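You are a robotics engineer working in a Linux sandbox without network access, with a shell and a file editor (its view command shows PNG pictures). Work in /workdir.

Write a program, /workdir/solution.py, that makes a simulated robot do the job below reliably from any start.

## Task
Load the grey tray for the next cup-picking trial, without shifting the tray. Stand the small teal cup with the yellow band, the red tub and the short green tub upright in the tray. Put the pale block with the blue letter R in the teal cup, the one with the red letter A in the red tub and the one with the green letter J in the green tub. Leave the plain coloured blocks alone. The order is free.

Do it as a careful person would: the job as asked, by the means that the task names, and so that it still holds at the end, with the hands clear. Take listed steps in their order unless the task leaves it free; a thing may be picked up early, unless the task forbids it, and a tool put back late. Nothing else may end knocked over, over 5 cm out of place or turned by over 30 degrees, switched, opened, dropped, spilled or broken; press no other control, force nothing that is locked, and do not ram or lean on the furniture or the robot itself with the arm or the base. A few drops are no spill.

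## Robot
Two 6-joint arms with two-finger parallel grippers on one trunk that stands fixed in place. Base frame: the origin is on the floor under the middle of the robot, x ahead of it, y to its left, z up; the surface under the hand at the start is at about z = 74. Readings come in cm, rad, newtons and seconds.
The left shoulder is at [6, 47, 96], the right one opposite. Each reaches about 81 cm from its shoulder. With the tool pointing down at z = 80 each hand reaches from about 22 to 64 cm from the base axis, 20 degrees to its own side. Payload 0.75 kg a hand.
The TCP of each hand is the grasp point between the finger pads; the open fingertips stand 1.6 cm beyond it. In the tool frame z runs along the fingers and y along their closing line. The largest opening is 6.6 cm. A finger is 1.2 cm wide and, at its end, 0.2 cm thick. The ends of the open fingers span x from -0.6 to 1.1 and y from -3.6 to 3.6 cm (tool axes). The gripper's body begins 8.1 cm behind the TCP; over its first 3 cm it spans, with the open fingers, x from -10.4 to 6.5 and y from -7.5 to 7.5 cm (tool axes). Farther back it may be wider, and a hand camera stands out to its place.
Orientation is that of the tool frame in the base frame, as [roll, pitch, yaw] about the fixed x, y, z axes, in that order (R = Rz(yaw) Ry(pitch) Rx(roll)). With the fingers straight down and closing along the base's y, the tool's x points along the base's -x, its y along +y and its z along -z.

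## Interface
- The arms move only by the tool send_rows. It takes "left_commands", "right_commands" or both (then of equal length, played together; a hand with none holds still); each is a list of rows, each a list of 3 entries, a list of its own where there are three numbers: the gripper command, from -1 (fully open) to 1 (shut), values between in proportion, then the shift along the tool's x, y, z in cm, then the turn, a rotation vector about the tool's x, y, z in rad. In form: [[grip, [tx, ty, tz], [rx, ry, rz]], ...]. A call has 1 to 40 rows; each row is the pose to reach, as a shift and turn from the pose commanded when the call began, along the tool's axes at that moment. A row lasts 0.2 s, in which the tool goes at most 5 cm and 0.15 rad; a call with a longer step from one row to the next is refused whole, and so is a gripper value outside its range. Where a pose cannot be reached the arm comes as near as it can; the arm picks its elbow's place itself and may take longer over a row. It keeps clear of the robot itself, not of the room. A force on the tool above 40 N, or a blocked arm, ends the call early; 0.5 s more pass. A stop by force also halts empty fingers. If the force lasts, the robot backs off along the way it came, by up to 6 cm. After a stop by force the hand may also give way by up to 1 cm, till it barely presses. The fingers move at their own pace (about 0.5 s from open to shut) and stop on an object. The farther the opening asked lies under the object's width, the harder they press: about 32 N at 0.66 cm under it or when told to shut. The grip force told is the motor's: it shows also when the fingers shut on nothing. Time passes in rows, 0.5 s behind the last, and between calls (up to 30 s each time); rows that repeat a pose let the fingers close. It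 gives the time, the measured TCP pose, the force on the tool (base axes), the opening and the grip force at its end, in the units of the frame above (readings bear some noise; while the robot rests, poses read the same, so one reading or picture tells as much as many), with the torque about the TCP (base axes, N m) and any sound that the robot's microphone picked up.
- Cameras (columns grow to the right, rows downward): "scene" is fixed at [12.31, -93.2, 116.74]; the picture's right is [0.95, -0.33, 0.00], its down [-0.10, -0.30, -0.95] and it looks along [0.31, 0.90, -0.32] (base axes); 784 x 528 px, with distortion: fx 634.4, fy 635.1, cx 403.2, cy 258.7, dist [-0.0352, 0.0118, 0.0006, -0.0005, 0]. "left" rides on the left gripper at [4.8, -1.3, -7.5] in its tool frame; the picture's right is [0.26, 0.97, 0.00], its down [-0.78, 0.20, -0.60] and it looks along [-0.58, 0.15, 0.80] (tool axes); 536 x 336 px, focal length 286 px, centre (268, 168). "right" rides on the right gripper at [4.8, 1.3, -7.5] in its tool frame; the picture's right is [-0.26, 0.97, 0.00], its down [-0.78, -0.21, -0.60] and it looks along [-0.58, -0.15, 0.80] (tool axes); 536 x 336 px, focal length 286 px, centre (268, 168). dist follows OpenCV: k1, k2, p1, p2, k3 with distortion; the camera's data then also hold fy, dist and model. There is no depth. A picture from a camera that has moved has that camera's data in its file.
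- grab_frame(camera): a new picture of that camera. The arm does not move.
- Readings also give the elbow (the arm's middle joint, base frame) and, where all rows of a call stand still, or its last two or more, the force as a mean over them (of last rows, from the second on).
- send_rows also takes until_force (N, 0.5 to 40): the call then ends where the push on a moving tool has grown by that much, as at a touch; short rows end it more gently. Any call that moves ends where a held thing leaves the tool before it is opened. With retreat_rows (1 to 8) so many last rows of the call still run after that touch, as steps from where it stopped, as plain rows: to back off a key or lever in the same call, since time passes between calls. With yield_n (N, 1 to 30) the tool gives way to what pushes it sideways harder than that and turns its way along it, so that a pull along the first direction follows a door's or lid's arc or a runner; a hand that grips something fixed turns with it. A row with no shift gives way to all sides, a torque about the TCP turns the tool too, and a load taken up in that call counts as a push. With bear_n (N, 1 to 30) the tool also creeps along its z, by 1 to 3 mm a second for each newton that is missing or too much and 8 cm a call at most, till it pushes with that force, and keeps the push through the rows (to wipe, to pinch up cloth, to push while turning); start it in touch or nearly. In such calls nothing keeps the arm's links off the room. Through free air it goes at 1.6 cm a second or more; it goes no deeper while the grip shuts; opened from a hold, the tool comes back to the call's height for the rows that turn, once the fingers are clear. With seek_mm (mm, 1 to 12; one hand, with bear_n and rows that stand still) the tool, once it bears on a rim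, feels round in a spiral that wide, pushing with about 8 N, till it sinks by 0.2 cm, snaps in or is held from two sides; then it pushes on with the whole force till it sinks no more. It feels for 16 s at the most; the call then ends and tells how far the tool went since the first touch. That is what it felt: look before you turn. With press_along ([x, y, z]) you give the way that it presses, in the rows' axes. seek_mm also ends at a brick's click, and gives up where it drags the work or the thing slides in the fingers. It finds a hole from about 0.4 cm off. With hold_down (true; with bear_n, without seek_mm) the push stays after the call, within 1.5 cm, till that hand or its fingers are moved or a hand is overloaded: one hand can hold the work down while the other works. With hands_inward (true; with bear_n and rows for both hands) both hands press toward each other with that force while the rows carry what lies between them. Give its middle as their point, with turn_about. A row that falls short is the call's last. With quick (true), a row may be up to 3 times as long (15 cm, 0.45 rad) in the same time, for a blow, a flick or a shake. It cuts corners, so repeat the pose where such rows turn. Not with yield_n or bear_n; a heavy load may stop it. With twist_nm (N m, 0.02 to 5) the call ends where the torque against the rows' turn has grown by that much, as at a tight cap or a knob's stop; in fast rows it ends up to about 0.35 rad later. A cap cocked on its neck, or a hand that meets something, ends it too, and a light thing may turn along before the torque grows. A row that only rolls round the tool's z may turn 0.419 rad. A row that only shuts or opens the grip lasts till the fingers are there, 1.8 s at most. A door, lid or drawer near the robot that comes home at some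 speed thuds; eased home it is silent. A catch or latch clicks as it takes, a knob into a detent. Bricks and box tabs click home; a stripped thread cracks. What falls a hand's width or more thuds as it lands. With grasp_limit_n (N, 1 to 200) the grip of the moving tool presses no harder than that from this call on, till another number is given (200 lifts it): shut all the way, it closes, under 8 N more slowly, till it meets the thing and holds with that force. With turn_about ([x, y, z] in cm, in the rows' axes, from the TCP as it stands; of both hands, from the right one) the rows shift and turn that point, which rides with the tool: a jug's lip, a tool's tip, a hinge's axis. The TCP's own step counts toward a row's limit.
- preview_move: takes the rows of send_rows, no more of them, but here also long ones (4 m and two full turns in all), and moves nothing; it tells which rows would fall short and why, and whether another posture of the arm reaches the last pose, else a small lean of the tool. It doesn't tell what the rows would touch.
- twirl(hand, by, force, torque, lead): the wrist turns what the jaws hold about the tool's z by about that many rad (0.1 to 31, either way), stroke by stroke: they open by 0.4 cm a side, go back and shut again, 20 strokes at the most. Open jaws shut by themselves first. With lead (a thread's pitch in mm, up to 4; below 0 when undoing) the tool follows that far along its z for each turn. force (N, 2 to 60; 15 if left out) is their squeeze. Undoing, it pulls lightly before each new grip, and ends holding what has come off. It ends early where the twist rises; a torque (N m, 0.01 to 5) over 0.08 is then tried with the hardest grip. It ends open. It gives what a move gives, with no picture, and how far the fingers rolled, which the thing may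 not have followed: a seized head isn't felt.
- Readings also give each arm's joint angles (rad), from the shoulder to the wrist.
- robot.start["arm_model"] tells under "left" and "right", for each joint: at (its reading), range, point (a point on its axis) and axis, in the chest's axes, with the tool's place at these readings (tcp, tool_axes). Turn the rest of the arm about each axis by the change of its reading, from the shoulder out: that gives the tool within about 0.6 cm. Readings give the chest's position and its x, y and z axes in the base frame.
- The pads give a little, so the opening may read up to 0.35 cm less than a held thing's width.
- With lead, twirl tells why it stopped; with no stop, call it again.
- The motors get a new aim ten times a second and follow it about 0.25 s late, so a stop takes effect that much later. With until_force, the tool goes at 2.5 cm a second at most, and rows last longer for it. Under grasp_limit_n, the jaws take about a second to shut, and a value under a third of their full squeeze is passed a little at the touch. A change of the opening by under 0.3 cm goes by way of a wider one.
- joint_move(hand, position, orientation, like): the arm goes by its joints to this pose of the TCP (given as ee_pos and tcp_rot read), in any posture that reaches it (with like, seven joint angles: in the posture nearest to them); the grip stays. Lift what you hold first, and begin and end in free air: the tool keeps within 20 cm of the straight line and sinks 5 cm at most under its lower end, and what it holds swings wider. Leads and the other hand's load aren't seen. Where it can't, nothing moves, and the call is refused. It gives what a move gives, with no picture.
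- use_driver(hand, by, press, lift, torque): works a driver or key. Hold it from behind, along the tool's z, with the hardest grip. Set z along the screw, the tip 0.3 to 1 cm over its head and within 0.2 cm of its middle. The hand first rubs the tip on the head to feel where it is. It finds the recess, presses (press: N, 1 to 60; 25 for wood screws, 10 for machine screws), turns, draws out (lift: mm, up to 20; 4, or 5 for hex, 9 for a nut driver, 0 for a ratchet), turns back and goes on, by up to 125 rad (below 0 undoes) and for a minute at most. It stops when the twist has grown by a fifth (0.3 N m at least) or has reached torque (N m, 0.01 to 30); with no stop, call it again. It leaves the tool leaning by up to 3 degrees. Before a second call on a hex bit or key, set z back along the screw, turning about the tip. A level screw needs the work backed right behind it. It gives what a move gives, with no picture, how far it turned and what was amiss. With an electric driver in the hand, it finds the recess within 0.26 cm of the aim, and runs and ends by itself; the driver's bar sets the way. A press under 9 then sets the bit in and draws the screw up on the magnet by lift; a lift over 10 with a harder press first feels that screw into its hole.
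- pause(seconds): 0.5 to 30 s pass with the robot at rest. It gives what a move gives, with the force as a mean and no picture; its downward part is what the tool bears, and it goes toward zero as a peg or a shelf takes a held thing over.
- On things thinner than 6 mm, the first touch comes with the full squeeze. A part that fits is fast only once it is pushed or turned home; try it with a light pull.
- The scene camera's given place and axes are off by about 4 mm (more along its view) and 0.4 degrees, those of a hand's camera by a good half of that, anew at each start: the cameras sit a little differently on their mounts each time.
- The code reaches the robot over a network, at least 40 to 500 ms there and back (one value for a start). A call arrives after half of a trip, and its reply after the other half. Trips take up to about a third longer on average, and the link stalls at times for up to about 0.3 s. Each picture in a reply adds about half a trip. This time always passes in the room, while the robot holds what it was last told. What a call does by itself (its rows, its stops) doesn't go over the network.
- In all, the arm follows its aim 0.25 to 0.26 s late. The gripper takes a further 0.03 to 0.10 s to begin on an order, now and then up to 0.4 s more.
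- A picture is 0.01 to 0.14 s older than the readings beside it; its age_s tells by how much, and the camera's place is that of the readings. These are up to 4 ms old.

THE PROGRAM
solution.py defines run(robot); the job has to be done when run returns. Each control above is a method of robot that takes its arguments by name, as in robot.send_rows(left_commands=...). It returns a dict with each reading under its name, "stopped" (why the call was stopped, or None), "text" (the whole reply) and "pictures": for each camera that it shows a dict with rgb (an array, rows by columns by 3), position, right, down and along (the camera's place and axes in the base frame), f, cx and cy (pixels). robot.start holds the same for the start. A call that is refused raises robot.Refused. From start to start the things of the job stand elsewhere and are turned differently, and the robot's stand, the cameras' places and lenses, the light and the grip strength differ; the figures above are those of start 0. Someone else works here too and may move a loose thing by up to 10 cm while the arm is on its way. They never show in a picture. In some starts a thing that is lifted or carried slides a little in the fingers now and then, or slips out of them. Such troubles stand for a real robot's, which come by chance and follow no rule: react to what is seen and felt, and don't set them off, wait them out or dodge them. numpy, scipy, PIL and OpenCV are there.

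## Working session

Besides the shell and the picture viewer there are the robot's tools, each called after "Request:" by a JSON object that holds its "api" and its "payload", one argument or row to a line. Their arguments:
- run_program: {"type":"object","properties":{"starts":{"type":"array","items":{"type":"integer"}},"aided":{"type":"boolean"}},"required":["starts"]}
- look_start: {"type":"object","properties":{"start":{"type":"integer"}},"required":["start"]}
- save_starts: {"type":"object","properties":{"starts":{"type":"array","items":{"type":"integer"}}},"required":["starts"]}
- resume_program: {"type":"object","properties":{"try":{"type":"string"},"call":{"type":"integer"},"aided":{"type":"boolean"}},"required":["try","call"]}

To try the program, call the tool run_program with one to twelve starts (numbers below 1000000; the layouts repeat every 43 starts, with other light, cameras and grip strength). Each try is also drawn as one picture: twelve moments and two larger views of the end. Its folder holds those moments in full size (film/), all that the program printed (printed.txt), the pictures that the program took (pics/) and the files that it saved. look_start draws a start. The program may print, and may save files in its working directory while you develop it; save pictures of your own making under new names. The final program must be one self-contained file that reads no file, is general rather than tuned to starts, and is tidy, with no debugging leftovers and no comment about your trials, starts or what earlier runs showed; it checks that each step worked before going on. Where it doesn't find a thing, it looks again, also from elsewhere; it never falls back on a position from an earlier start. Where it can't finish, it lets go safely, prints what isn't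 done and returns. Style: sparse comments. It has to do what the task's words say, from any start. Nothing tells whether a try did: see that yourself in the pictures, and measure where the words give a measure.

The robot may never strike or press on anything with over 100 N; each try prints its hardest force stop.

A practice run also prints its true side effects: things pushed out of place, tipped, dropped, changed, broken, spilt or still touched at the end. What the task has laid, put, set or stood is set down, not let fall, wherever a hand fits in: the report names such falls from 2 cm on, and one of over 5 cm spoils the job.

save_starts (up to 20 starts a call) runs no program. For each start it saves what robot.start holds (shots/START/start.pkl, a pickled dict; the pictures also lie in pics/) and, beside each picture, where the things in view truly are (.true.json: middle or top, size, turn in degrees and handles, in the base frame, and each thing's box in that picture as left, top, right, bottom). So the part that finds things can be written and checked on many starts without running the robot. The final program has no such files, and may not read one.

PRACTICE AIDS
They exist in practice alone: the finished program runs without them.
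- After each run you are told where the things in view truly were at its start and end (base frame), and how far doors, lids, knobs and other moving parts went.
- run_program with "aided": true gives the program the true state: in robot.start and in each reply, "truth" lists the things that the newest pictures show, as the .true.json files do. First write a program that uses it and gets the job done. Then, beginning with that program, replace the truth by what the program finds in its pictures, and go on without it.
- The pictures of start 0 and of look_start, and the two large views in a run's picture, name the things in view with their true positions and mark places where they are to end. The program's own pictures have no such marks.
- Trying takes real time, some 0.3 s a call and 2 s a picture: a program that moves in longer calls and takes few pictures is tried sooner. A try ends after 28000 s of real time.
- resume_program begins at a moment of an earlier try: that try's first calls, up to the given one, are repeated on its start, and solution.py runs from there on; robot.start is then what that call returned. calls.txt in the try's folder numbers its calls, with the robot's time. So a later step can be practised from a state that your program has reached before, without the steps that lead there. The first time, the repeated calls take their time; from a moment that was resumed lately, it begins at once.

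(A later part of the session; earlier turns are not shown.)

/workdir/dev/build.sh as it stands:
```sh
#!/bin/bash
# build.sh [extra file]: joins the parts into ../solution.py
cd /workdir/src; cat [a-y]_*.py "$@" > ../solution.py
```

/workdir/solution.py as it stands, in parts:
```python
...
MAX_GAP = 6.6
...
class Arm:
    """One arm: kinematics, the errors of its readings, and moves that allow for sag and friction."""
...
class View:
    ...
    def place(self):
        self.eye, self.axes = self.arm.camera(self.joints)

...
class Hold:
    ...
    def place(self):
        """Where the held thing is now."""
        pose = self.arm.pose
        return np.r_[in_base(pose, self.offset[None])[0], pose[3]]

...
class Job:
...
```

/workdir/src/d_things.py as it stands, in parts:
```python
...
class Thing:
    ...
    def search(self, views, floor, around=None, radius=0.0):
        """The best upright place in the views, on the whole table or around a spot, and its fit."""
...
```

Request:
{"api": "run_program", "payload": {
  "starts": [47,49,43,48,52,54,55,56,57,58,59,60],
  "aided": true
}}

```text
start 47: the program ran to its end; ended at 282 s after 152 calls; force stops 0; side effects: none; picture: runs/016_start47/film.png
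truly, at the start (base frame, cm): green bean tub middle [33.8, -27.3, 76.8], turned -153.0 degrees; grey tray top [55.4, -5.2, 74.3], turned 180.0 degrees; letter block middle [29.1, -17.2, 75.7], turned -63.0 degrees; small cup middle [35.9, -43.8, 78.0], turned 160.0 degrees; letter block middle [22.8, -12.2, 75.7], turned 162.0 degrees; red tomato tub middle [45.1, 19.4, 78.0], turned -108.0 degrees; letter block middle [28.0, 15.1, 75.7], turned -95.0 degrees; grey tray middle [55.4, -5.2, 75.7], turned 180.0 degrees; yellow wooden block middle [58.0, 14.0, 76.0], turned -76.0 degrees; blue wooden block middle [53.0, 25.0, 76.0], turned -93.0 degrees; foam windscreen middle [67.0, -26.7, 77.7], turned -26.0 degrees; microphone middle [72.4, -29.5, 76.8], turned -26.0 degrees; green wooden block middle [47.0, 35.0, 76.0], turned -59.0 degrees
truly, at the end (base frame, cm): green bean tub middle [55.4, -10.5, 77.2], turned -172.0 degrees; grey tray top [55.4, -5.2, 74.3], turned 180.0 degrees; letter block middle [55.6, -10.7, 76.6], turned -74.0 degrees; small cup middle [46.9, -10.7, 78.4], turned -161.0 degrees; red tomato tub middle [47.5, 0.4, 78.4], turned -129.0 degrees; letter block middle [47.3, 0.4, 76.6], turned -57.0 degrees; blue wooden block middle [53.0, 25.0, 76.0], turned -93.0 degrees
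truly, parts that move: microphone mute button slides from 0 (shut) to 2 (open) mm: -0 at the start, -0 to -0 on the way, -0 at the end
Done: the three cups stand in the tray, each with its block.

start 49: the program ran to its end; ended at 298 s after 162 calls; force stops 0; side effects: none; picture: runs/016_start49/film.png
truly, at the start (base frame, cm): green bean tub middle [30.1, -46.0, 76.8], turned 24.0 degrees; grey tray top [47.5, -20.4, 74.3], turned 90.0 degrees; letter block middle [30.9, -23.8, 75.7], turned -120.0 degrees; small cup middle [41.7, -48.9, 78.0], turned 116.0 degrees; letter block middle [25.3, -16.1, 75.7], turned -132.0 degrees; red tomato tub middle [36.6, 17.0, 78.0], turned 65.0 degrees; letter block middle [24.5, -2.4, 75.7], turned -95.0 degrees; yellow corn tub middle [48.0, 42.0, 76.8], turned -60.0 degrees; sponge middle [47.0, 63.0, 75.6]; green wooden block middle [47.0, 30.0, 76.0], turned -59.0 degrees; red wooden block middle [60.0, 30.0, 76.0], turned -90.0 degrees; blue wooden block middle [53.0, 20.0, 76.0], turned -93.0 degrees
truly, at the end (base frame, cm): green bean tub middle [42.0, -20.4, 77.2], turned 63.0 degrees; grey tray top [47.5, -20.4, 74.3], turned 90.0 degrees; letter block middle [42.0, -20.4, 76.6], turned 128.0 degrees; small cup middle [53.2, -20.3, 78.4], turned 153.0 degrees; red tomato tub middle [41.7, -11.7, 78.4], turned -14.0 degrees; letter block middle [41.4, -11.8, 76.6], turned -114.0 degrees; yellow corn tub middle [48.0, 42.0, 76.8], turned -60.0 degrees; green wooden block middle [47.0, 30.0, 76.0], turned -59.0 degrees; sponge middle [47.0, 63.0, 75.6]; grey tray middle [47.5, -20.4, 75.7], turned 90.0 degrees
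truly, parts that move: microphone mute button slides from 0 (shut) to 2 (open) mm: -0 at the start, -0 to -0 on the way, -0 at the end
Done: the three cups stand in the tray, each with its block.

start 43: the program ran to its end; ended at 269 s after 154 calls; force stops 0; side effects: none; picture: runs/016_start43/film.png
truly, at the start (base frame, cm): green bean tub middle [36.1, -44.3, 76.8], turned 100.0 degrees; grey tray top [47.0, -16.0, 74.3], turned -90.0 degrees; letter block middle [24.5, -20.1, 75.7], turned 170.0 degrees; small cup middle [49.0, -37.1, 78.0], turned 24.0 degrees; letter block middle [31.6, -17.1, 75.7], turned 102.0 degrees; red tomato tub middle [41.3, 6.4, 78.0], turned -179.0 degrees; letter block middle [25.9, 10.2, 75.7], turned 136.0 degrees; grey tray middle [47.0, -16.0, 75.7], turned -90.0 degrees; yellow wooden block middle [58.0, 9.0, 76.0], turned -76.0 degrees; foam windscreen middle [67.0, -31.7, 77.7], turned -26.0 degrees; blue wooden block middle [53.0, 20.0, 76.0], turned -93.0 degrees
truly, at the end (base frame, cm): green bean tub middle [41.5, -24.5, 77.2], turned 135.0 degrees; grey tray top [47.0, -16.0, 74.3], turned -90.0 degrees; letter block middle [41.5, -24.6, 76.6], turned 36.0 degrees; small cup middle [52.3, -24.8, 78.4], turned 44.0 degrees; letter block middle [52.2, -25.1, 76.6], turned -69.0 degrees; red tomato tub middle [52.5, -7.2, 78.4], turned -177.0 degrees; letter block middle [52.5, -7.2, 76.6], turned 128.0 degrees; green wooden block middle [47.0, 30.0, 76.0], turned -59.0 degrees; grey tray middle [47.0, -16.0, 75.7], turned -90.0 degrees
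truly, parts that move: microphone mute button slides from 0 (shut) to 2 (open) mm: -0 at the start, -0 to -0 on the way, -0 at the end
Done: the three cups stand in the tray, each with its block.

start 48: the program ran to its end; ended at 287 s after 160 calls; force stops 0; side effects: none; picture: runs/016_start48/film.png
truly, at the start (base frame, cm): green bean tub middle [31.7, -33.3, 76.8], turned 124.0 degrees; grey tray top [60.1, -9.9, 74.3], turned -172.0 degrees; letter block middle [23.7, -3.1, 75.7], turned 87.0 degrees; small cup middle [50.3, -37.4, 78.0], turned 64.0 degrees; letter block middle [35.6, -16.7, 75.7], turned -144.0 degrees; red tomato tub middle [40.8, 17.0, 78.0], turned -150.0 degrees; letter block middle [37.6, 7.1, 75.7], turned -46.0 degrees; grey tray middle [60.1, -9.9, 75.7], turned -172.0 degrees
truly, at the end (base frame, cm): green bean tub middle [61.1, -14.8, 77.2], turned 102.0 degrees; grey tray top [60.1, -9.9, 74.3], turned -172.0 degrees; letter block middle [61.7, -14.6, 76.6], turned 24.0 degrees; small cup middle [52.4, -16.4, 78.4], turned 99.0 degrees; red tomato tub middle [51.8, -5.7, 78.4], turned -83.0 degrees; yellow corn tub middle [53.0, 42.0, 76.8], turned -60.0 degrees; green wooden block middle [52.0, 30.0, 76.0], turned -59.0 degrees
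truly, parts that move: microphone mute button slides from 0 (shut) to 2 (open) mm: -0 at the start, -0 to -0 on the way, -0 at the end
Trying again: the block J is not where it was
Done: the three cups stand in the tray, each with its block.

start 52: the program ran to its end; ended at 276 s after 160 calls; force stops 0; side effects: none; picture: runs/016_start52/film.png
truly, at the start (base frame, cm): green bean tub middle [27.3, -38.0, 76.8], turned 1.0 degrees; grey tray top [52.3, -6.6, 74.3], turned 0.0 degrees; letter block middle [23.3, -7.4, 75.7], turned -62.0 degrees; small cup middle [53.3, -35.0, 78.0], turned 133.0 degrees; letter block middle [25.0, -21.6, 75.7], turned 103.0 degrees; red tomato tub middle [42.2, 12.5, 78.0], turned 68.0 degrees; letter block middle [29.2, 4.0, 75.7], turned -53.0 degrees; grey tray middle [52.3, -6.6, 75.7], turned 0.0 degrees
truly, at the end (base frame, cm): green bean tub middle [52.4, -12.0, 77.2], turned -38.0 degrees; grey tray top [52.3, -6.6, 74.3], turned 0.0 degrees; letter block middle [51.9, -12.1, 76.6], turned -111.0 degrees; small cup middle [43.4, -12.1, 78.4], turned 166.0 degrees; red tomato tub middle [43.9, -1.4, 78.4], turned 85.0 degrees; letter block middle [43.8, -1.5, 76.6], turned -17.0 degrees; green wooden block middle [52.0, 35.0, 76.0], turned -59.0 degrees
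truly, parts that move: microphone mute button slides from 0 (shut) to 2 (open) mm: -0 at the start, -0 to -0 on the way, -0 at the end
Trying again: the block R is not where it was
Trying again: the block J is not where it was
Done: the three cups stand in the tray, each with its block.

start 54: the program ran to its end; ended at 265 s after 162 calls; force stops 0; side effects: none; picture: runs/016_start54/film.png
truly, at the start (base frame, cm): green bean tub middle [38.6, -24.5, 76.8], turned 127.0 degrees; grey tray top [57.0, -11.0, 74.3], turned -90.0 degrees; letter block middle [38.5, -9.8, 75.7], turned 44.0 degrees; small cup middle [56.0, -40.5, 78.0], turned 48.0 degrees; letter block middle [26.3, -18.7, 75.7], turned -60.0 degrees; red tomato tub middle [43.6, 12.0, 78.0], turned 1.0 degrees; letter block middle [35.3, 10.9, 75.7], turned -165.0 degrees; grey tray middle [57.0, -11.0, 75.7], turned -90.0 degrees; yellow wooden block middle [68.0, 14.0, 76.0], turned -76.0 degrees; blue wooden block middle [63.0, 25.0, 76.0], turned -93.0 degrees
truly, at the end (base frame, cm): green bean tub middle [51.7, -11.1, 77.2], turned 167.0 degrees; grey tray top [57.0, -11.0, 74.3], turned -90.0 degrees; letter block middle [52.0, -11.2, 76.6], turned 74.0 degrees; small cup middle [51.7, -19.3, 78.4], turned 68.0 degrees; red tomato tub middle [51.4, -2.4, 78.4], turned 32.0 degrees; letter block middle [51.4, -1.9, 76.6], turned -101.0 degrees; yellow corn tub middle [58.0, 47.0, 76.8], turned -60.0 degrees; green wooden block middle [57.0, 35.0, 76.0], turned -59.0 degrees
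truly, parts that move: microphone mute button slides from 0 (shut) to 2 (open) mm: -0 at the start, -0 to -0 on the way, -0 at the end
Done: the three cups stand in the tray, each with its block.

start 55: the program ran to its end; ended at 281 s after 161 calls; force stops 0; side effects: none; picture: runs/016_start55/film.png
truly, at the start (base frame, cm): green bean tub middle [39.3, -36.4, 76.8], turned 133.0 degrees; grey tray top [61.3, -3.5, 74.3], turned -89.0 degrees; letter block middle [32.1, -3.2, 75.7], turned -148.0 degrees; small cup middle [51.1, -26.5, 78.0], turned -169.0 degrees; letter block middle [39.9, -17.1, 75.7], turned -54.0 degrees; red tomato tub middle [54.2, 29.2, 78.0], turned -110.0 degrees; letter block middle [44.6, 14.8, 75.7], turned 159.0 degrees
truly, at the end (base frame, cm): green bean tub middle [56.0, -3.4, 77.2], turned -136.0 degrees; grey tray top [61.3, -3.5, 74.3], turned -89.0 degrees; letter block middle [56.0, -3.6, 76.6], turned -60.0 degrees; small cup middle [56.0, -11.9, 78.4], turned -135.0 degrees; red tomato tub middle [55.7, 5.1, 78.4], turned -163.0 degrees; letter block middle [55.7, 4.9, 76.6], turned 108.0 degrees; green wooden block middle [62.0, 40.0, 76.0], turned -59.0 degrees; yellow pole clamp middle [26.0, -60.0, 61.8], slid to -0.0 (shut -54.7, open 51.4)
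truly, parts that move: microphone mute button slides from 0 (shut) to 2 (open) mm: -0 at the start, -0 to -0 on the way, -0 at the end; yellow pole clamp slides from -547 (shut) to 514 (open) mm: -0 at the start, -0 to -0 on the way, -0 at the end
Done: the three cups stand in the tray, each with its block.

start 56: the program ran to its end; ended at 276 s after 156 calls; force stops 0; side effects: none; picture: runs/016_start56/film.png
truly, at the start (base frame, cm): green bean tub middle [34.5, -18.3, 76.8], turned -91.0 degrees; grey tray top [55.6, -8.3, 74.3], turned 84.0 degrees; letter block middle [26.4, 3.3, 75.7], turned -39.0 degrees; small cup middle [42.5, -43.9, 78.0], turned -50.0 degrees; letter block middle [28.2, -27.5, 75.7], turned -140.0 degrees; red tomato tub middle [50.1, 17.1, 78.0], turned -85.0 degrees; letter block middle [36.4, 11.5, 75.7], turned 20.0 degrees; grey tray middle [55.6, -8.3, 75.7], turned 84.0 degrees; yellow wooden block middle [68.0, 14.0, 76.0], turned -76.0 degrees; blue wooden block middle [63.0, 25.0, 76.0], turned -93.0 degrees
truly, at the end (base frame, cm): green bean tub middle [50.2, -7.2, 77.2], turned -93.0 degrees; grey tray top [55.6, -8.3, 74.3], turned 84.0 degrees; letter block middle [49.7, -7.1, 76.6], turned -52.0 degrees; small cup middle [49.2, -16.0, 78.4], turned -13.0 degrees; red tomato tub middle [51.1, 0.6, 78.4], turned -63.0 degrees; letter block middle [51.1, 0.9, 76.6], turned 75.0 degrees; yellow corn tub middle [58.0, 47.0, 76.8], turned -60.0 degrees; green wooden block middle [57.0, 35.0, 76.0], turned -59.0 degrees
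truly, parts that move: microphone mute button slides from 0 (shut) to 2 (open) mm: -0 at the start, -0 to -0 on the way, -0 at the end
Done: the three cups stand in the tray, each with its block.

start 57: the program ran to its end; ended at 326 s after 160 calls; force stops 0; side effects: none; picture: runs/016_start57/film.png
truly, at the start (base frame, cm): green bean tub middle [40.2, -32.4, 76.8], turned -102.0 degrees; grey tray top [56.6, -3.5, 74.3], turned 177.0 degrees; letter block middle [37.9, -14.9, 75.7], turned -177.0 degrees; small cup middle [65.0, -38.7, 78.0], turned -37.0 degrees; letter block middle [30.1, -15.4, 75.7], turned 108.0 degrees; red tomato tub middle [45.9, 24.4, 78.0], turned -119.0 degrees; letter block middle [27.4, 3.4, 75.7], turned -157.0 degrees; grey tray middle [56.6, -3.5, 75.7], turned 177.0 degrees; yellow wooden block middle [68.0, 14.0, 76.0], turned -76.0 degrees; blue wooden block middle [63.0, 25.0, 76.0], turned -93.0 degrees; green wooden block middle [57.0, 35.0, 76.0], turned -59.0 degrees
truly, at the end (base frame, cm): green bean tub middle [56.0, -8.3, 77.2], turned -125.0 degrees; grey tray top [56.6, -3.5, 74.3], turned 177.0 degrees; letter block middle [55.6, -8.3, 76.6], turned 169.0 degrees; small cup middle [48.0, -8.0, 78.4], turned 17.0 degrees; letter block middle [48.0, -8.2, 76.6], turned 146.0 degrees; red tomato tub middle [48.2, 2.5, 78.4], turned -154.0 degrees; letter block middle [48.0, 2.6, 76.6], turned -164.0 degrees; green wooden block middle [57.0, 35.0, 76.0], turned -59.0 degrees
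truly, parts that move: microphone mute button slides from 0 (shut) to 2 (open) mm: -0 at the start, -0 to -0 on the way, -0 at the end; speaker play button slides from 0 (shut) to 2 (open) mm: -0 at the start, -0 to -0 on the way, -0 at the end
Done: the three cups stand in the tray, each with its block.

start 58: the program ran to its end; ended at 280 s after 157 calls; force stops 0; side effects: none; picture: runs/016_start58/film.png
truly, at the start (base frame, cm): green bean tub middle [52.4, -31.4, 76.8], turned -79.0 degrees; grey tray top [57.0, -11.0, 74.3], turned -90.0 degrees; letter block middle [28.9, -0.9, 75.7], turned 1.0 degrees; small cup middle [45.3, -42.3, 78.0], turned -137.0 degrees; letter block middle [33.7, -24.1, 75.7], turned 133.0 degrees; red tomato tub middle [53.8, 24.3, 78.0], turned 11.0 degrees; letter block middle [28.7, 4.0, 75.7], turned 89.0 degrees; grey tray middle [57.0, -11.0, 75.7], turned -90.0 degrees; yellow wooden block middle [68.0, 14.0, 76.0], turned -76.0 degrees; blue wooden block middle [63.0, 25.0, 76.0], turned -93.0 degrees
truly, at the end (base frame, cm): green bean tub middle [51.6, -10.8, 77.2], turned -26.0 degrees; grey tray top [57.0, -11.0, 74.3], turned -90.0 degrees; small cup middle [51.6, -19.1, 78.4], turned -122.0 degrees; letter block middle [51.6, -19.3, 76.6], turned 106.0 degrees; red tomato tub middle [51.4, -2.7, 78.4], turned -63.0 degrees; letter block middle [51.8, -2.7, 76.6], turned 87.0 degrees; green wooden block middle [57.0, 35.0, 76.0], turned -59.0 degrees
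Done: the three cups stand in the tray, each with its block.

start 59: the program ran to its end; ended at 291 s after 164 calls; force stops 0; side effects: none; picture: runs/016_start59/film.png
truly, at the start (base frame, cm): green bean tub middle [21.1, -40.8, 76.8], turned -75.0 degrees; grey tray top [49.9, -12.2, 74.3], turned 180.0 degrees; letter block middle [22.2, -17.6, 75.7], turned 137.0 degrees; small cup middle [49.4, -30.2, 78.0], turned 63.0 degrees; letter block middle [24.1, -29.6, 75.7], turned 102.0 degrees; red tomato tub middle [38.7, 11.4, 78.0], turned 2.0 degrees; letter block middle [20.8, -2.7, 75.7], turned -174.0 degrees; yellow corn tub middle [48.0, 42.0, 76.8], turned -60.0 degrees; sponge middle [47.0, 63.0, 75.6]; green wooden block middle [47.0, 30.0, 76.0], turned -59.0 degrees; foam windscreen middle [67.0, -31.7, 77.7], turned -26.0 degrees; blue wooden block middle [53.0, 20.0, 76.0], turned -93.0 degrees; microphone middle [72.5, -34.4, 76.8], turned -26.0 degrees
truly, at the end (base frame, cm): green bean tub middle [49.7, -17.5, 77.2], turned -112.0 degrees; grey tray top [49.9, -12.2, 74.3], turned 180.0 degrees; letter block middle [49.8, -17.7, 76.6], turned 145.0 degrees; small cup middle [41.3, -17.7, 78.4], turned 84.0 degrees; letter block middle [41.1, -18.0, 76.6], turned -50.0 degrees; red tomato tub middle [40.9, -6.6, 78.4], turned -61.0 degrees; letter block middle [40.7, -6.5, 76.6], turned 83.0 degrees; green wooden block middle [47.0, 30.0, 76.0], turned -59.0 degrees
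truly, parts that move: microphone mute button slides from 0 (shut) to 2 (open) mm: -0 at the start, -0 to -0 on the way, -0 at the end
Done: the three cups stand in the tray, each with its block.

start 60: the program ran to its end; ended at 305 s after 159 calls; force stops 0; side effects: none; picture: runs/016_start60/film.png
truly, at the start (base frame, cm): green bean tub middle [42.1, -35.8, 76.8], turned 8.0 degrees; grey tray top [51.4, -15.8, 74.3], turned -169.0 degrees; letter block middle [39.8, 3.9, 75.7], turned -167.0 degrees; small cup middle [48.5, -48.0, 78.0], turned -144.0 degrees; letter block middle [26.1, -20.4, 75.7], turned -10.0 degrees; red tomato tub middle [47.4, 25.2, 78.0], turned 66.0 degrees; letter block middle [30.1, 13.8, 75.7], turned 139.0 degrees; grey tray middle [51.4, -15.8, 75.7], turned -169.0 degrees; blue wooden block middle [63.0, 25.0, 76.0], turned -93.0 degrees; yellow wooden block middle [68.0, 14.0, 76.0], turned -76.0 degrees; green wooden block middle [57.0, 35.0, 76.0], turned -59.0 degrees
truly, at the end (base frame, cm): green bean tub middle [52.3, -21.1, 77.2], turned -11.0 degrees; grey tray top [51.4, -15.8, 74.3], turned -169.0 degrees; letter block middle [52.3, -21.0, 76.6], turned -145.0 degrees; small cup middle [43.8, -22.5, 78.4], turned -109.0 degrees; letter block middle [43.8, -22.5, 76.6], turned -146.0 degrees; red tomato tub middle [41.0, -12.2, 78.4], turned -24.0 degrees; letter block middle [40.9, -12.3, 76.6], turned 73.0 degrees; green wooden block middle [57.0, 35.0, 76.0], turned -59.0 degrees
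truly, parts that move: microphone mute button slides from 0 (shut) to 2 (open) mm: -0 at the start, -0 to -0 on the way, -0 at the end
Done: the three cups stand in the tray, each with its block.
```

```bash
cd /workdir/dev; python inhand.py 016 47 49 43 48 52 54 55 56 57 58 59 60 > /tmp/ih.txt; python - <<'E'
import re
for l in open('/tmp/ih.txt'):
    m=re.search(r'dz \[(.*)\] dx max (\S+) tilt (\S+)',l)
    dz=[float(x) for x in m.group(1).split()]
    if max(map(abs,dz))>0.35 or float(m.group(3))>5: print(l.strip()[:200])
E
grep -h "cup check" ../runs/016*/trace.txt | awk '{print}' | cut -c1-70 | sort -k9 -n | head -50 | column -c 200; grep -h "MISSED" ../runs/016*/trace.txt; grep -h "gauge" ../runs/016*/trace.txt | awk '$NF<0.4' | cut -c1-80
```

```text
49 red tomat t129 dz [0.  0.  0.1 0.2 0.1] dx max 0.2 tilt 7.0
43 letter bl t207 dz [0.  0.  0.5 0.5 0.5 0.5] dx max 0.6 tilt 1.0
48 red tomat t122 dz [0.  1.3 1.5 1.5 1.4] dx max 0.4 tilt 12.0
48 green bea t255 dz [0.  0.6 0.7 0.6 0.6] dx max 0.1 tilt 3.0
54 red tomat t111 dz [ 0.  -0.   0.  -0.2 -0.1 -0.1] dx max 0.2 tilt 8.0
58 letter bl t154 dz [0.  0.  0.4 0.5 0.4] dx max 0.2 tilt 1.0
58 letter bl t210 dz [ 0.  -0.   0.1  0.1  0.1  0.1  0.2  0.2  0.4  0.4] dx max 0.6 tilt 2.0
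59 red tomat t120 dz [ 0.   0.  -0.  -0.  -0.1] dx max 0.1 tilt 7.0
       MISSED block J [23.73 -3.13 77.4  -0.05] [0.] 
       MISSED block R [ 24.79 -21.63  77.4    0.22] [0.] 
>>    gauge red tub [0.38 0.28 0.5 ] 0.32649523709213496
>>    gauge red tub [-0.08 -0.28 -0.11] 0.24833871321827916
>>    gauge red tub [-0.2   0.21 -0.37] 0.285151093903782
>>    gauge red tub [-0.1   0.21 -0.18] 0.3827315114422275
>>    gauge green tub [-0.1  -0.21 -0.48] 0.3153452711301594
>>    gauge red tub [-0.2   0.14 -0.37] 0.3505428050289136
>>    gauge block R [ 0.   -0.07  0.42] 0.398728415812582
>>    gauge red tub [0.08 0.21 0.11] 0.3544807771937103bash: column: command not found
```

View /workdir/runs/016_start60/film.png

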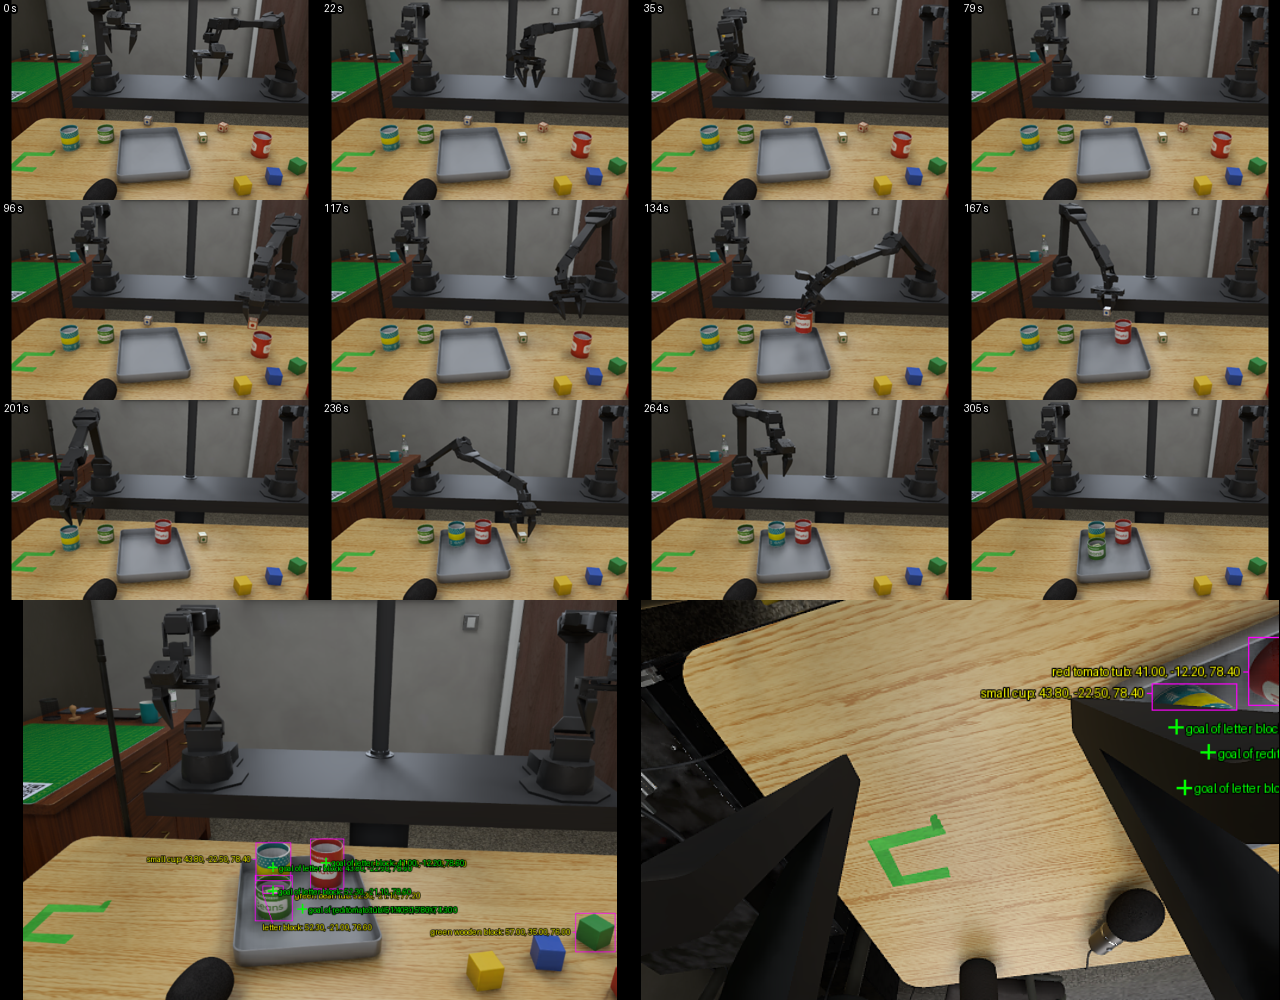

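```bash
cd /workdir/dev; cat > inj.py <<'E'


# ---- fault injection (development only) ----
_run2=run; _KINDS=__KINDS__
def run(robot):
    rng=np.random.default_rng(int(abs(robot.start['left_ee_pos'][0])*1000+abs(robot.start['pictures']['left']['f'])*977)%100000)
    done=set(); st={'hold':None}
    carry=Job.carry
    def c(self,*a):
        st['hold']=self.hold
        try: return carry(self,*a)
        finally: st['hold']=None
    Job.carry=c
    send=Arm.send
    def s(self,path,**o):
        h=st['hold']
        if h and len(path)>=5 and h.thing.name not in done and type(h.thing).__name__ in _KINDS and (len(path)>8 or rng.random()<0.35):
            done.add(h.thing.name); k=int(rng.integers(2,len(path)-1))
            sr=self.robot.send_rows; gap=self.gap
            def cut(**kw):
                key=self.name+'_commands'; rows=[list(r) for r in kw[key][:k+2]]
                for r in rows[k:]: r[0]=float(1-2*(gap+0.45)/MAX_GAP)
                rows+= [[rows[-1][0]]+rows[-1][1:]]*2+[[1.0]+rows[-1][1:]]*2
                return sr(**{key:rows})
            real=self.robot
            class Rb: send_rows=staticmethod(cut)
            self.robot=Rb
            try: send(self,path[:k+2])
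            finally: self.robot=real
            print('INJECTED slip',h.thing.name,'bottom',round(h.place[2]-h.thing.height-74,1),'gap',self.gap)
            return 'the held thing left the tool (injected)'
        return send(self,path,**o)
    Arm.send=s
    _run2(robot)
E
sed "s/__KINDS__/('Cup',)/" inj.py > /tmp/inj.py; ./build.sh ../dev/dbg.py /tmp/inj.py; tail -5 ../solution.py
```

```text
            print('INJECTED slip',h.thing.name,'bottom',round(h.place[2]-h.thing.height-74,1),'gap',self.gap)
            return 'the held thing left the tool (injected)'
        return send(self,path,**o)
    Arm.send=s
    _run2(robot)
```

Request:
{"api": "run_program", "payload": {
  "starts": [86,87,88,89],
  "aided": true
}}

```text
start 86: the program ran to its end; ended at 472 s after 262 calls; force stops 0; side effects: cup tipped; picture: runs/017_start86/film.png
truly, at the start (base frame, cm): green bean tub middle [36.1, -44.3, 76.8], turned 100.0 degrees; grey tray top [47.0, -16.0, 74.3], turned -90.0 degrees; letter block middle [24.5, -20.1, 75.7], turned 170.0 degrees; small cup middle [49.0, -37.1, 78.0], turned 24.0 degrees; letter block middle [31.6, -17.1, 75.7], turned 102.0 degrees; red tomato tub middle [41.3, 6.4, 78.0], turned -179.0 degrees; letter block middle [25.9, 10.2, 75.7], turned 136.0 degrees; yellow corn tub middle [48.0, 42.0, 76.8], turned -60.0 degrees; sponge middle [47.0, 63.0, 75.6]; green wooden block middle [47.0, 30.0, 76.0], turned -59.0 degrees; red wooden block middle [60.0, 30.0, 76.0], turned -90.0 degrees; grey tray middle [47.0, -16.0, 75.7], turned -90.0 degrees; blue wooden block middle [53.0, 20.0, 76.0], turned -93.0 degrees; foam windscreen middle [67.0, -31.7, 77.7], turned -26.0 degrees
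truly, at the end (base frame, cm): green bean tub middle [41.4, -16.1, 77.2], turned 133.0 degrees; grey tray top [47.0, -16.0, 74.3], turned -90.0 degrees; letter block middle [41.7, -16.3, 76.6], turned 36.0 degrees; small cup middle [53.1, -22.2, 77.6], turned -7.0 degrees; red tomato tub middle [41.5, -7.4, 78.4], turned -176.0 degrees; yellow corn tub middle [48.0, 42.0, 76.8], turned -60.0 degrees; green wooden block middle [47.0, 30.0, 76.0], turned -59.0 degrees; sponge middle [47.0, 63.0, 75.6]; grey tray middle [47.0, -16.0, 75.7], turned -90.0 degrees
truly, parts that move: microphone mute button slides from 0 (shut) to 2 (open) mm: -0 at the start, -0 to -0 on the way, -0 at the end
INJECTED slip red tub bottom 4.6 gap 0.0
Trying again: the right hand was stopped: the held thing left the tool (injected)
INJECTED slip teal cup bottom 5.7 gap 0.0
Trying again: the right hand was stopped: the held thing left the tool (injected)
INJECTED slip green tub bottom 4.5 gap 0.0
Trying again: the right hand was stopped: the held thing left the tool (injected)
Trying again: nothing that is left to do is in sight and in reach
Trying again: nothing that is left to do is in sight and in reach
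Trying again: nothing that is left to do is in sight and in reach
Not done: the teal cup does not stand in the tray.

start 87: the program ran to its end; ended at 541 s after 265 calls; force stops 0; side effects: green bean tub was let fall 3 cm into its place; picture: runs/017_start87/film.png
truly, at the start (base frame, cm): green bean tub middle [33.6, -32.2, 76.8], turned 131.0 degrees; grey tray top [47.0, -11.0, 74.3], turned -90.0 degrees; letter block middle [21.9, 2.0, 75.7], turned 163.0 degrees; small cup middle [47.4, -34.3, 78.0], turned -11.0 degrees; letter block middle [28.5, -14.9, 75.7], turned 83.0 degrees; red tomato tub middle [39.5, 19.8, 78.0], turned -133.0 degrees; letter block middle [23.8, 19.9, 75.7], turned -93.0 degrees; grey tray middle [47.0, -11.0, 75.7], turned -90.0 degrees; yellow wooden block middle [58.0, 14.0, 76.0], turned -76.0 degrees
truly, at the end (base frame, cm): green bean tub middle [38.9, -22.1, 78.5], turned 154.0 degrees; grey tray top [47.0, -11.0, 74.3], turned -90.0 degrees; letter block middle [39.2, -21.9, 77.7], turned -120.0 degrees; small cup middle [41.7, -11.0, 78.4], turned 25.0 degrees; red tomato tub middle [51.8, -3.6, 78.4], turned 146.0 degrees; green wooden block middle [47.0, 35.0, 76.0], turned -59.0 degrees; blue wooden block middle [53.0, 25.0, 76.0], turned -93.0 degrees; red wooden block middle [60.0, 35.0, 76.0], turned -90.0 degrees
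truly, parts that move: microphone mute button slides from 0 (shut) to 2 (open) mm: -0 at the start, -0 to -0 on the way, -0 at the end
INJECTED slip red tub bottom 3.5 gap 0.0
Trying again: the left hand was stopped: the held thing left the tool (injected)
INJECTED slip teal cup bottom 4.7 gap 0.0
Trying again: the right hand was stopped: the held thing left the tool (injected)
INJECTED slip green tub bottom 5.4 gap 0.0
Trying again: the right hand was stopped: the held thing left the tool (injected)
Trying again: nothing that is left to do is in sight and in reach
Trying again: nothing that is left to do is in sight and in reach
Trying again: nothing that is left to do is in sight and in reach
Not done: the green tub does not stand in the tray.

start 88: the program ran to its end; ended at 497 s after 268 calls; force stops 0; side effects: tomato tub tipped; tomato tub was dropped, not set down; red tomato tub was let fall 3 cm into its place; picture: runs/017_start88/film.png
truly, at the start (base frame, cm): green bean tub middle [25.5, -44.6, 76.8], turned -68.0 degrees; grey tray top [52.0, -16.0, 74.3], turned -90.0 degrees; letter block middle [26.5, -12.2, 75.7], turned -146.0 degrees; small cup middle [39.1, -44.0, 78.0], turned -60.0 degrees; letter block middle [35.7, -10.3, 75.7], turned -110.0 degrees; red tomato tub middle [54.2, 6.6, 78.0], turned -141.0 degrees; letter block middle [40.1, 7.9, 75.7], turned -149.0 degrees; grey tray middle [52.0, -16.0, 75.7], turned -90.0 degrees; yellow wooden block middle [63.0, 9.0, 76.0], turned -76.0 degrees; blue wooden block middle [58.0, 20.0, 76.0], turned -93.0 degrees
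truly, at the end (base frame, cm): green bean tub middle [57.6, -24.5, 77.2], turned -67.0 degrees; grey tray top [52.0, -16.0, 74.3], turned -90.0 degrees; letter block middle [57.3, -24.1, 76.6], turned 111.0 degrees; small cup middle [46.9, -24.7, 78.4], turned -29.0 degrees; red tomato tub middle [50.7, -8.2, 77.6], turned -179.0 degrees; yellow corn tub middle [53.0, 42.0, 76.8], turned -60.0 degrees; green wooden block middle [52.0, 30.0, 76.0], turned -59.0 degrees
truly, parts that move: microphone mute button slides from 0 (shut) to 2 (open) mm: -0 at the start, -0 to -0 on the way, -0 at the end
INJECTED slip red tub bottom 6.3 gap 0.0
Trying again: the left hand was stopped: the held thing left the tool (injected)
INJECTED slip teal cup bottom 5.3 gap 0.0
Trying again: the right hand was stopped: the held thing left the tool (injected)
INJECTED slip green tub bottom 5.1 gap 0.0
Trying again: the right hand was stopped: the held thing left the tool (injected)
Trying again: nothing that is left to do is in sight and in reach
Trying again: nothing that is left to do is in sight and in reach
Trying again: nothing that is left to do is in sight and in reach
Not done: the red tub does not stand in the tray.

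start 89: the program ran to its end; ended at 523 s after 252 calls; force stops 0; side effects: bean cup tipped; tomato tub tipped; tomato tub was dropped, not set down; green bean tub was let fall 4 cm into its place; red tomato tub was let fall 6 cm into its place; picture: runs/017_start89/film.png
truly, at the start (base frame, cm): green bean tub middle [45.5, -35.7, 76.8], turned -74.0 degrees; grey tray top [57.0, -11.0, 74.3], turned -90.0 degrees; letter block middle [27.9, -15.1, 75.7], turned -140.0 degrees; small cup middle [62.6, -33.5, 78.0], turned 63.0 degrees; letter block middle [26.6, -25.4, 75.7], turned 1.0 degrees; red tomato tub middle [48.6, 20.9, 78.0], turned 77.0 degrees; letter block middle [32.1, -1.9, 75.7], turned -164.0 degrees; grey tray middle [57.0, -11.0, 75.7], turned -90.0 degrees
truly, at the end (base frame, cm): green bean tub middle [55.0, -32.3, 77.2], turned 2.0 degrees; grey tray top [57.0, -11.0, 74.3], turned -90.0 degrees; small cup middle [51.4, -11.1, 78.4], turned 81.0 degrees; red tomato tub middle [49.4, -2.9, 77.6], turned -8.0 degrees; yellow corn tub middle [58.0, 47.0, 76.8], turned -60.0 degrees; green wooden block middle [57.0, 35.0, 76.0], turned -59.0 degrees
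truly, parts that move: microphone mute button slides from 0 (shut) to 2 (open) mm: -0 at the start, -0 to -0 on the way, -0 at the end
INJECTED slip red tub bottom 5.9 gap 0.0
Trying again: the left hand was stopped: the held thing left the tool (injected)
INJECTED slip teal cup bottom 3.1 gap 0.0
Trying again: the right hand was stopped: the held thing left the tool (injected)
INJECTED slip green tub bottom 5.8 gap 0.0
Trying again: the right hand was stopped: the held thing left the tool (injected)
Trying again: nothing that is left to do is in sight and in reach
Trying again: nothing that is left to do is in sight and in reach
Not done: the red tub does not stand in the tray.
Not done: the green tub does not stand in the tray.
```

```bash
cd /workdir/dev; sed "s/__KINDS__/('Block',)/" inj.py > /tmp/inj.py; ./build.sh ../dev/dbg.py /tmp/inj.py
```

```text
(no output)
```

Request:
{"api": "run_program", "payload": {
  "starts": [90,91,92,93,94,95],
  "aided": true
}}

```text
start 90: the program ran to its end; ended at 330 s after 197 calls; force stops 0; side effects: none; picture: runs/018_start90/film.png
truly, at the start (base frame, cm): green bean tub middle [33.8, -27.3, 76.8], turned -153.0 degrees; grey tray top [55.4, -5.2, 74.3], turned 180.0 degrees; letter block middle [29.1, -17.2, 75.7], turned -63.0 degrees; small cup middle [35.9, -43.8, 78.0], turned 160.0 degrees; letter block middle [22.8, -12.2, 75.7], turned 163.0 degrees; red tomato tub middle [45.1, 19.4, 78.0], turned -108.0 degrees; letter block middle [28.0, 15.1, 75.7], turned -95.0 degrees; yellow wooden block middle [58.0, 14.0, 76.0], turned -76.0 degrees; grey tray middle [55.4, -5.2, 75.7], turned 180.0 degrees; blue wooden block middle [53.0, 25.0, 76.0], turned -93.0 degrees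; green wooden block middle [47.0, 35.0, 76.0], turned -59.0 degrees
truly, at the end (base frame, cm): green bean tub middle [55.9, -10.4, 77.2], turned -171.0 degrees; letter block middle [55.9, -10.5, 76.6], turned -72.0 degrees; small cup middle [46.8, -10.9, 78.4], turned -162.0 degrees; red tomato tub middle [47.6, 0.5, 78.4], turned -132.0 degrees; letter block middle [47.4, 0.6, 76.6], turned -60.0 degrees; yellow corn tub middle [48.0, 47.0, 76.8], turned -60.0 degrees; green wooden block middle [47.0, 35.0, 76.0], turned -59.0 degrees; sponge middle [47.0, 68.0, 75.6]; blue wooden block middle [53.0, 25.0, 76.0], turned -93.0 degrees; red wooden block middle [60.0, 35.0, 76.0], turned -90.0 degrees
truly, parts that move: microphone mute button slides from 0 (shut) to 2 (open) mm: -0 at the start, -0 to -0 on the way, -0 at the end
INJECTED slip block A bottom 6.4 gap 0.0
Trying again: the left hand was stopped: the held thing left the tool (injected)
Trying again: the block A is not where it was
INJECTED slip block R bottom 4.6 gap 0.0
Trying again: the right hand was stopped: the held thing left the tool (injected)
INJECTED slip block J bottom 4.4 gap 0.0
Trying again: the right hand was stopped: the held thing left the tool (injected)
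Done: the three cups stand in the tray, each with its block.

start 91: the program ran to its end; ended at 332 s after 195 calls; force stops 0; side effects: none; picture: runs/018_start91/film.png
truly, at the start (base frame, cm): green bean tub middle [31.7, -33.3, 76.8], turned 124.0 degrees; grey tray top [60.1, -9.9, 74.3], turned -172.0 degrees; letter block middle [23.7, -3.1, 75.7], turned 87.0 degrees; small cup middle [50.3, -37.4, 78.0], turned 64.0 degrees; letter block middle [35.6, -16.7, 75.7], turned -144.0 degrees; red tomato tub middle [40.8, 17.0, 78.0], turned -150.0 degrees; letter block middle [37.6, 7.1, 75.7], turned -46.0 degrees; grey tray middle [60.1, -9.9, 75.7], turned -172.0 degrees
truly, at the end (base frame, cm): green bean tub middle [60.6, -15.3, 77.2], turned 108.0 degrees; grey tray top [60.1, -9.9, 74.3], turned -172.0 degrees; letter block middle [60.3, -15.6, 76.6], turned -50.0 degrees; small cup middle [52.0, -16.5, 78.4], turned 100.0 degrees; red tomato tub middle [50.7, -5.5, 78.4], turned -113.0 degrees; letter block middle [50.7, -5.5, 76.6], turned 1.0 degrees; yellow corn tub middle [53.0, 42.0, 76.8], turned -60.0 degrees; green wooden block middle [52.0, 30.0, 76.0], turned -59.0 degrees
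truly, parts that move: microphone mute button slides from 0 (shut) to 2 (open) mm: -0 at the start, -0 to -0 on the way, -0 at the end
INJECTED slip block A bottom 3.0 gap 0.0
Trying again: the left hand was stopped: the held thing left the tool (injected)
INJECTED slip block R bottom 5.1 gap 0.0
Trying again: the right hand was stopped: the held thing left the tool (injected)
INJECTED slip block J bottom 3.4 gap 0.0
Trying again: the right hand was stopped: the held thing left the tool (injected)
Done: the three cups stand in the tray, each with its block.

start 92: the program ran to its end; ended at 392 s after 225 calls; force stops 0; side effects: none; picture: runs/018_start92/film.png
truly, at the start (base frame, cm): green bean tub middle [30.1, -46.0, 76.8], turned 24.0 degrees; grey tray top [47.5, -20.4, 74.3], turned 90.0 degrees; letter block middle [30.9, -23.8, 75.7], turned -120.0 degrees; small cup middle [41.7, -48.9, 78.0], turned 116.0 degrees; letter block middle [25.3, -16.1, 75.7], turned -132.0 degrees; red tomato tub middle [36.6, 17.0, 78.0], turned 65.0 degrees; letter block middle [24.5, -2.4, 75.7], turned -95.0 degrees; grey tray middle [47.5, -20.4, 75.7], turned 90.0 degrees; yellow wooden block middle [58.0, 9.0, 76.0], turned -76.0 degrees; blue wooden block middle [53.0, 20.0, 76.0], turned -93.0 degrees; green wooden block middle [47.0, 30.0, 76.0], turned -59.0 degrees
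truly, at the end (base frame, cm): green bean tub middle [41.8, -29.0, 77.2], turned 39.0 degrees; grey tray top [47.5, -20.4, 74.3], turned 90.0 degrees; letter block middle [41.3, -28.5, 76.6], turned 145.0 degrees; small cup middle [52.6, -20.4, 78.4], turned 149.0 degrees; red tomato tub middle [41.8, -12.1, 78.4], turned -13.0 degrees; green wooden block middle [47.0, 30.0, 76.0], turned -59.0 degrees; grey tray middle [47.5, -20.4, 75.7], turned 90.0 degrees
truly, parts that move: microphone mute button slides from 0 (shut) to 2 (open) mm: -0 at the start, -0 to -0 on the way, -0 at the end
INJECTED slip block A bottom 5.4 gap 0.0
Trying again: the left hand was stopped: the held thing left the tool (injected)
INJECTED slip block R bottom 9.6 gap 0.0
Trying again: the right hand was stopped: the held thing left the tool (injected)
INJECTED slip block J bottom 7.4 gap 0.0
Trying again: the right hand was stopped: the held thing left the tool (injected)
Trying again: the spot for the green tub is taken
Trying again: the red tub is not where it was
Done: the three cups stand in the tray, each with its block.

start 93: the program ran to its end; ended at 345 s after 198 calls; force stops 0; side effects: none; picture: runs/018_start93/film.png
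truly, at the start (base frame, cm): green bean tub middle [22.6, -34.8, 76.8], turned 52.0 degrees; grey tray top [52.0, -11.0, 74.3], turned -90.0 degrees; letter block middle [25.0, 1.4, 75.7], turned -91.0 degrees; small cup middle [35.0, -40.9, 78.0], turned -78.0 degrees; letter block middle [24.9, -19.0, 75.7], turned -120.0 degrees; red tomato tub middle [43.5, 11.2, 78.0], turned -102.0 degrees; letter block middle [30.0, 8.0, 75.7], turned -63.0 degrees; grey tray middle [52.0, -11.0, 75.7], turned -90.0 degrees; yellow wooden block middle [63.0, 14.0, 76.0], turned -76.0 degrees; blue wooden block middle [58.0, 25.0, 76.0], turned -93.0 degrees; green wooden block middle [52.0, 35.0, 76.0], turned -59.0 degrees
truly, at the end (base frame, cm): green bean tub middle [46.5, -11.2, 77.2], turned 34.0 degrees; grey tray top [52.0, -11.1, 74.3], turned -90.0 degrees; letter block middle [46.3, -11.2, 76.6], turned 163.0 degrees; small cup middle [46.3, -19.6, 78.4], turned -61.0 degrees; red tomato tub middle [46.4, -2.9, 78.4], turned -101.0 degrees; letter block middle [46.4, -2.7, 76.6], turned -34.0 degrees; yellow corn tub middle [53.0, 47.0, 76.8], turned -60.0 degrees; green wooden block middle [52.0, 35.0, 76.0], turned -59.0 degrees; sponge middle [52.0, 68.0, 75.6]
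truly, parts that move: microphone mute button slides from 0 (shut) to 2 (open) mm: -0 at the start, -0 to -0 on the way, -0 at the end; yellow pole clamp slides from -547 (shut) to 514 (open) mm: -0 at the start, -0 to -0 on the way, -0 at the end
INJECTED slip block A bottom 5.7 gap 0.0
Trying again: the left hand was stopped: the held thing left the tool (injected)
INJECTED slip block R bottom 5.1 gap 0.0
Trying again: the right hand was stopped: the held thing left the tool (injected)
INJECTED slip block J bottom 5.4 gap 0.0
Trying again: the right hand was stopped: the held thing left the tool (injected)
Done: the three cups stand in the tray, each with its block.

start 94: the program ran to its end; ended at 410 s after 199 calls; force stops 0; side effects: none; picture: runs/018_start94/film.png
truly, at the start (base frame, cm): green bean tub middle [25.4, -29.1, 76.8], turned -59.0 degrees; grey tray top [52.0, -16.0, 74.3], turned -90.0 degrees; letter block middle [34.4, -5.4, 75.7], turned 150.0 degrees; small cup middle [58.3, -50.0, 78.0], turned -20.0 degrees; letter block middle [31.2, -11.5, 75.7], turned -159.0 degrees; red tomato tub middle [38.6, 12.8, 78.0], turned -116.0 degrees; letter block middle [22.4, -5.0, 75.7], turned 80.0 degrees; grey tray middle [52.0, -16.0, 75.7], turned -90.0 degrees; yellow wooden block middle [63.0, 9.0, 76.0], turned -76.0 degrees; blue wooden block middle [58.0, 20.0, 76.0], turned -93.0 degrees; green wooden block middle [52.0, 30.0, 76.0], turned -59.0 degrees
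truly, at the end (base frame, cm): green bean tub middle [46.3, -15.8, 77.2], turned -59.0 degrees; grey tray top [52.1, -16.0, 74.3], turned -90.0 degrees; letter block middle [46.3, -15.9, 76.6], turned 125.0 degrees; small cup middle [46.6, -24.6, 78.4], turned 17.0 degrees; red tomato tub middle [57.1, -7.5, 78.4], turned -136.0 degrees; letter block middle [56.8, -7.4, 76.6], turned -149.0 degrees; green wooden block middle [52.0, 30.0, 76.0], turned -59.0 degrees
truly, parts that move: microphone mute button slides from 0 (shut) to 2 (open) mm: -0 at the start, -0 to -0 on the way, -0 at the end
INJECTED slip block A bottom 3.9 gap 0.0
Trying again: the left hand was stopped: the held thing left the tool (injected)
INJECTED slip block R bottom 4.5 gap 0.0
Trying again: the right hand was stopped: the held thing left the tool (injected)
INJECTED slip block J bottom 3.7 gap 0.0
Trying again: the right hand was stopped: the held thing left the tool (injected)
Done: the three cups stand in the tray, each with its block.

start 95: the program ran to its end; ended at 378 s after 210 calls; force stops 0; side effects: none; picture: runs/018_start95/film.png
truly, at the start (base frame, cm): green bean tub middle [27.3, -38.0, 76.8], turned 1.0 degrees; grey tray top [52.3, -6.6, 74.3], turned 0.0 degrees; letter block middle [23.3, -7.4, 75.7], turned -62.0 degrees; small cup middle [53.3, -35.0, 78.0], turned 133.0 degrees; letter block middle [25.0, -21.6, 75.7], turned 103.0 degrees; red tomato tub middle [42.2, 12.5, 78.0], turned 68.0 degrees; letter block middle [29.2, 4.0, 75.7], turned -53.0 degrees; grey tray middle [52.3, -6.6, 75.7], turned 0.0 degrees; yellow wooden block middle [63.0, 14.0, 76.0], turned -76.0 degrees; blue wooden block middle [58.0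, 25.0, 76.0], turned -93.0 degrees; green wooden block middle [52.0, 35.0, 76.0], turned -59.0 degrees
truly, at the end (base frame, cm): green bean tub middle [52.3, -12.1, 77.2], turned -30.0 degrees; grey tray top [52.3, -6.6, 74.3], turned 0.0 degrees; letter block middle [52.6, -12.3, 76.6], turned -103.0 degrees; small cup middle [43.6, -12.2, 78.4], turned 172.0 degrees; red tomato tub middle [43.4, -1.0, 78.4], turned 82.0 degrees; letter block middle [43.6, -0.9, 76.6], turned 34.0 degrees; yellow corn tub middle [53.0, 47.0, 76.8], turned -60.0 degrees; green wooden block middle [52.0, 35.0, 76.0], turned -59.0 degrees; sponge middle [52.0, 68.0, 75.6]
truly, parts that move: microphone mute button slides from 0 (shut) to 2 (open) mm: -0 at the start, -0 to -0 on the way, -0 at the end
INJECTED slip block A bottom 6.2 gap 0.0
Trying again: the left hand was stopped: the held thing left the tool (injected)
INJECTED slip block R bottom 5.1 gap 0.0
Trying again: the right hand was stopped: the held thing left the tool (injected)
INJECTED slip block J bottom 4.0 gap 0.0
Trying again: the right hand was stopped: the held thing left the tool (injected)
Done: the three cups stand in the tray, each with its block.
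```

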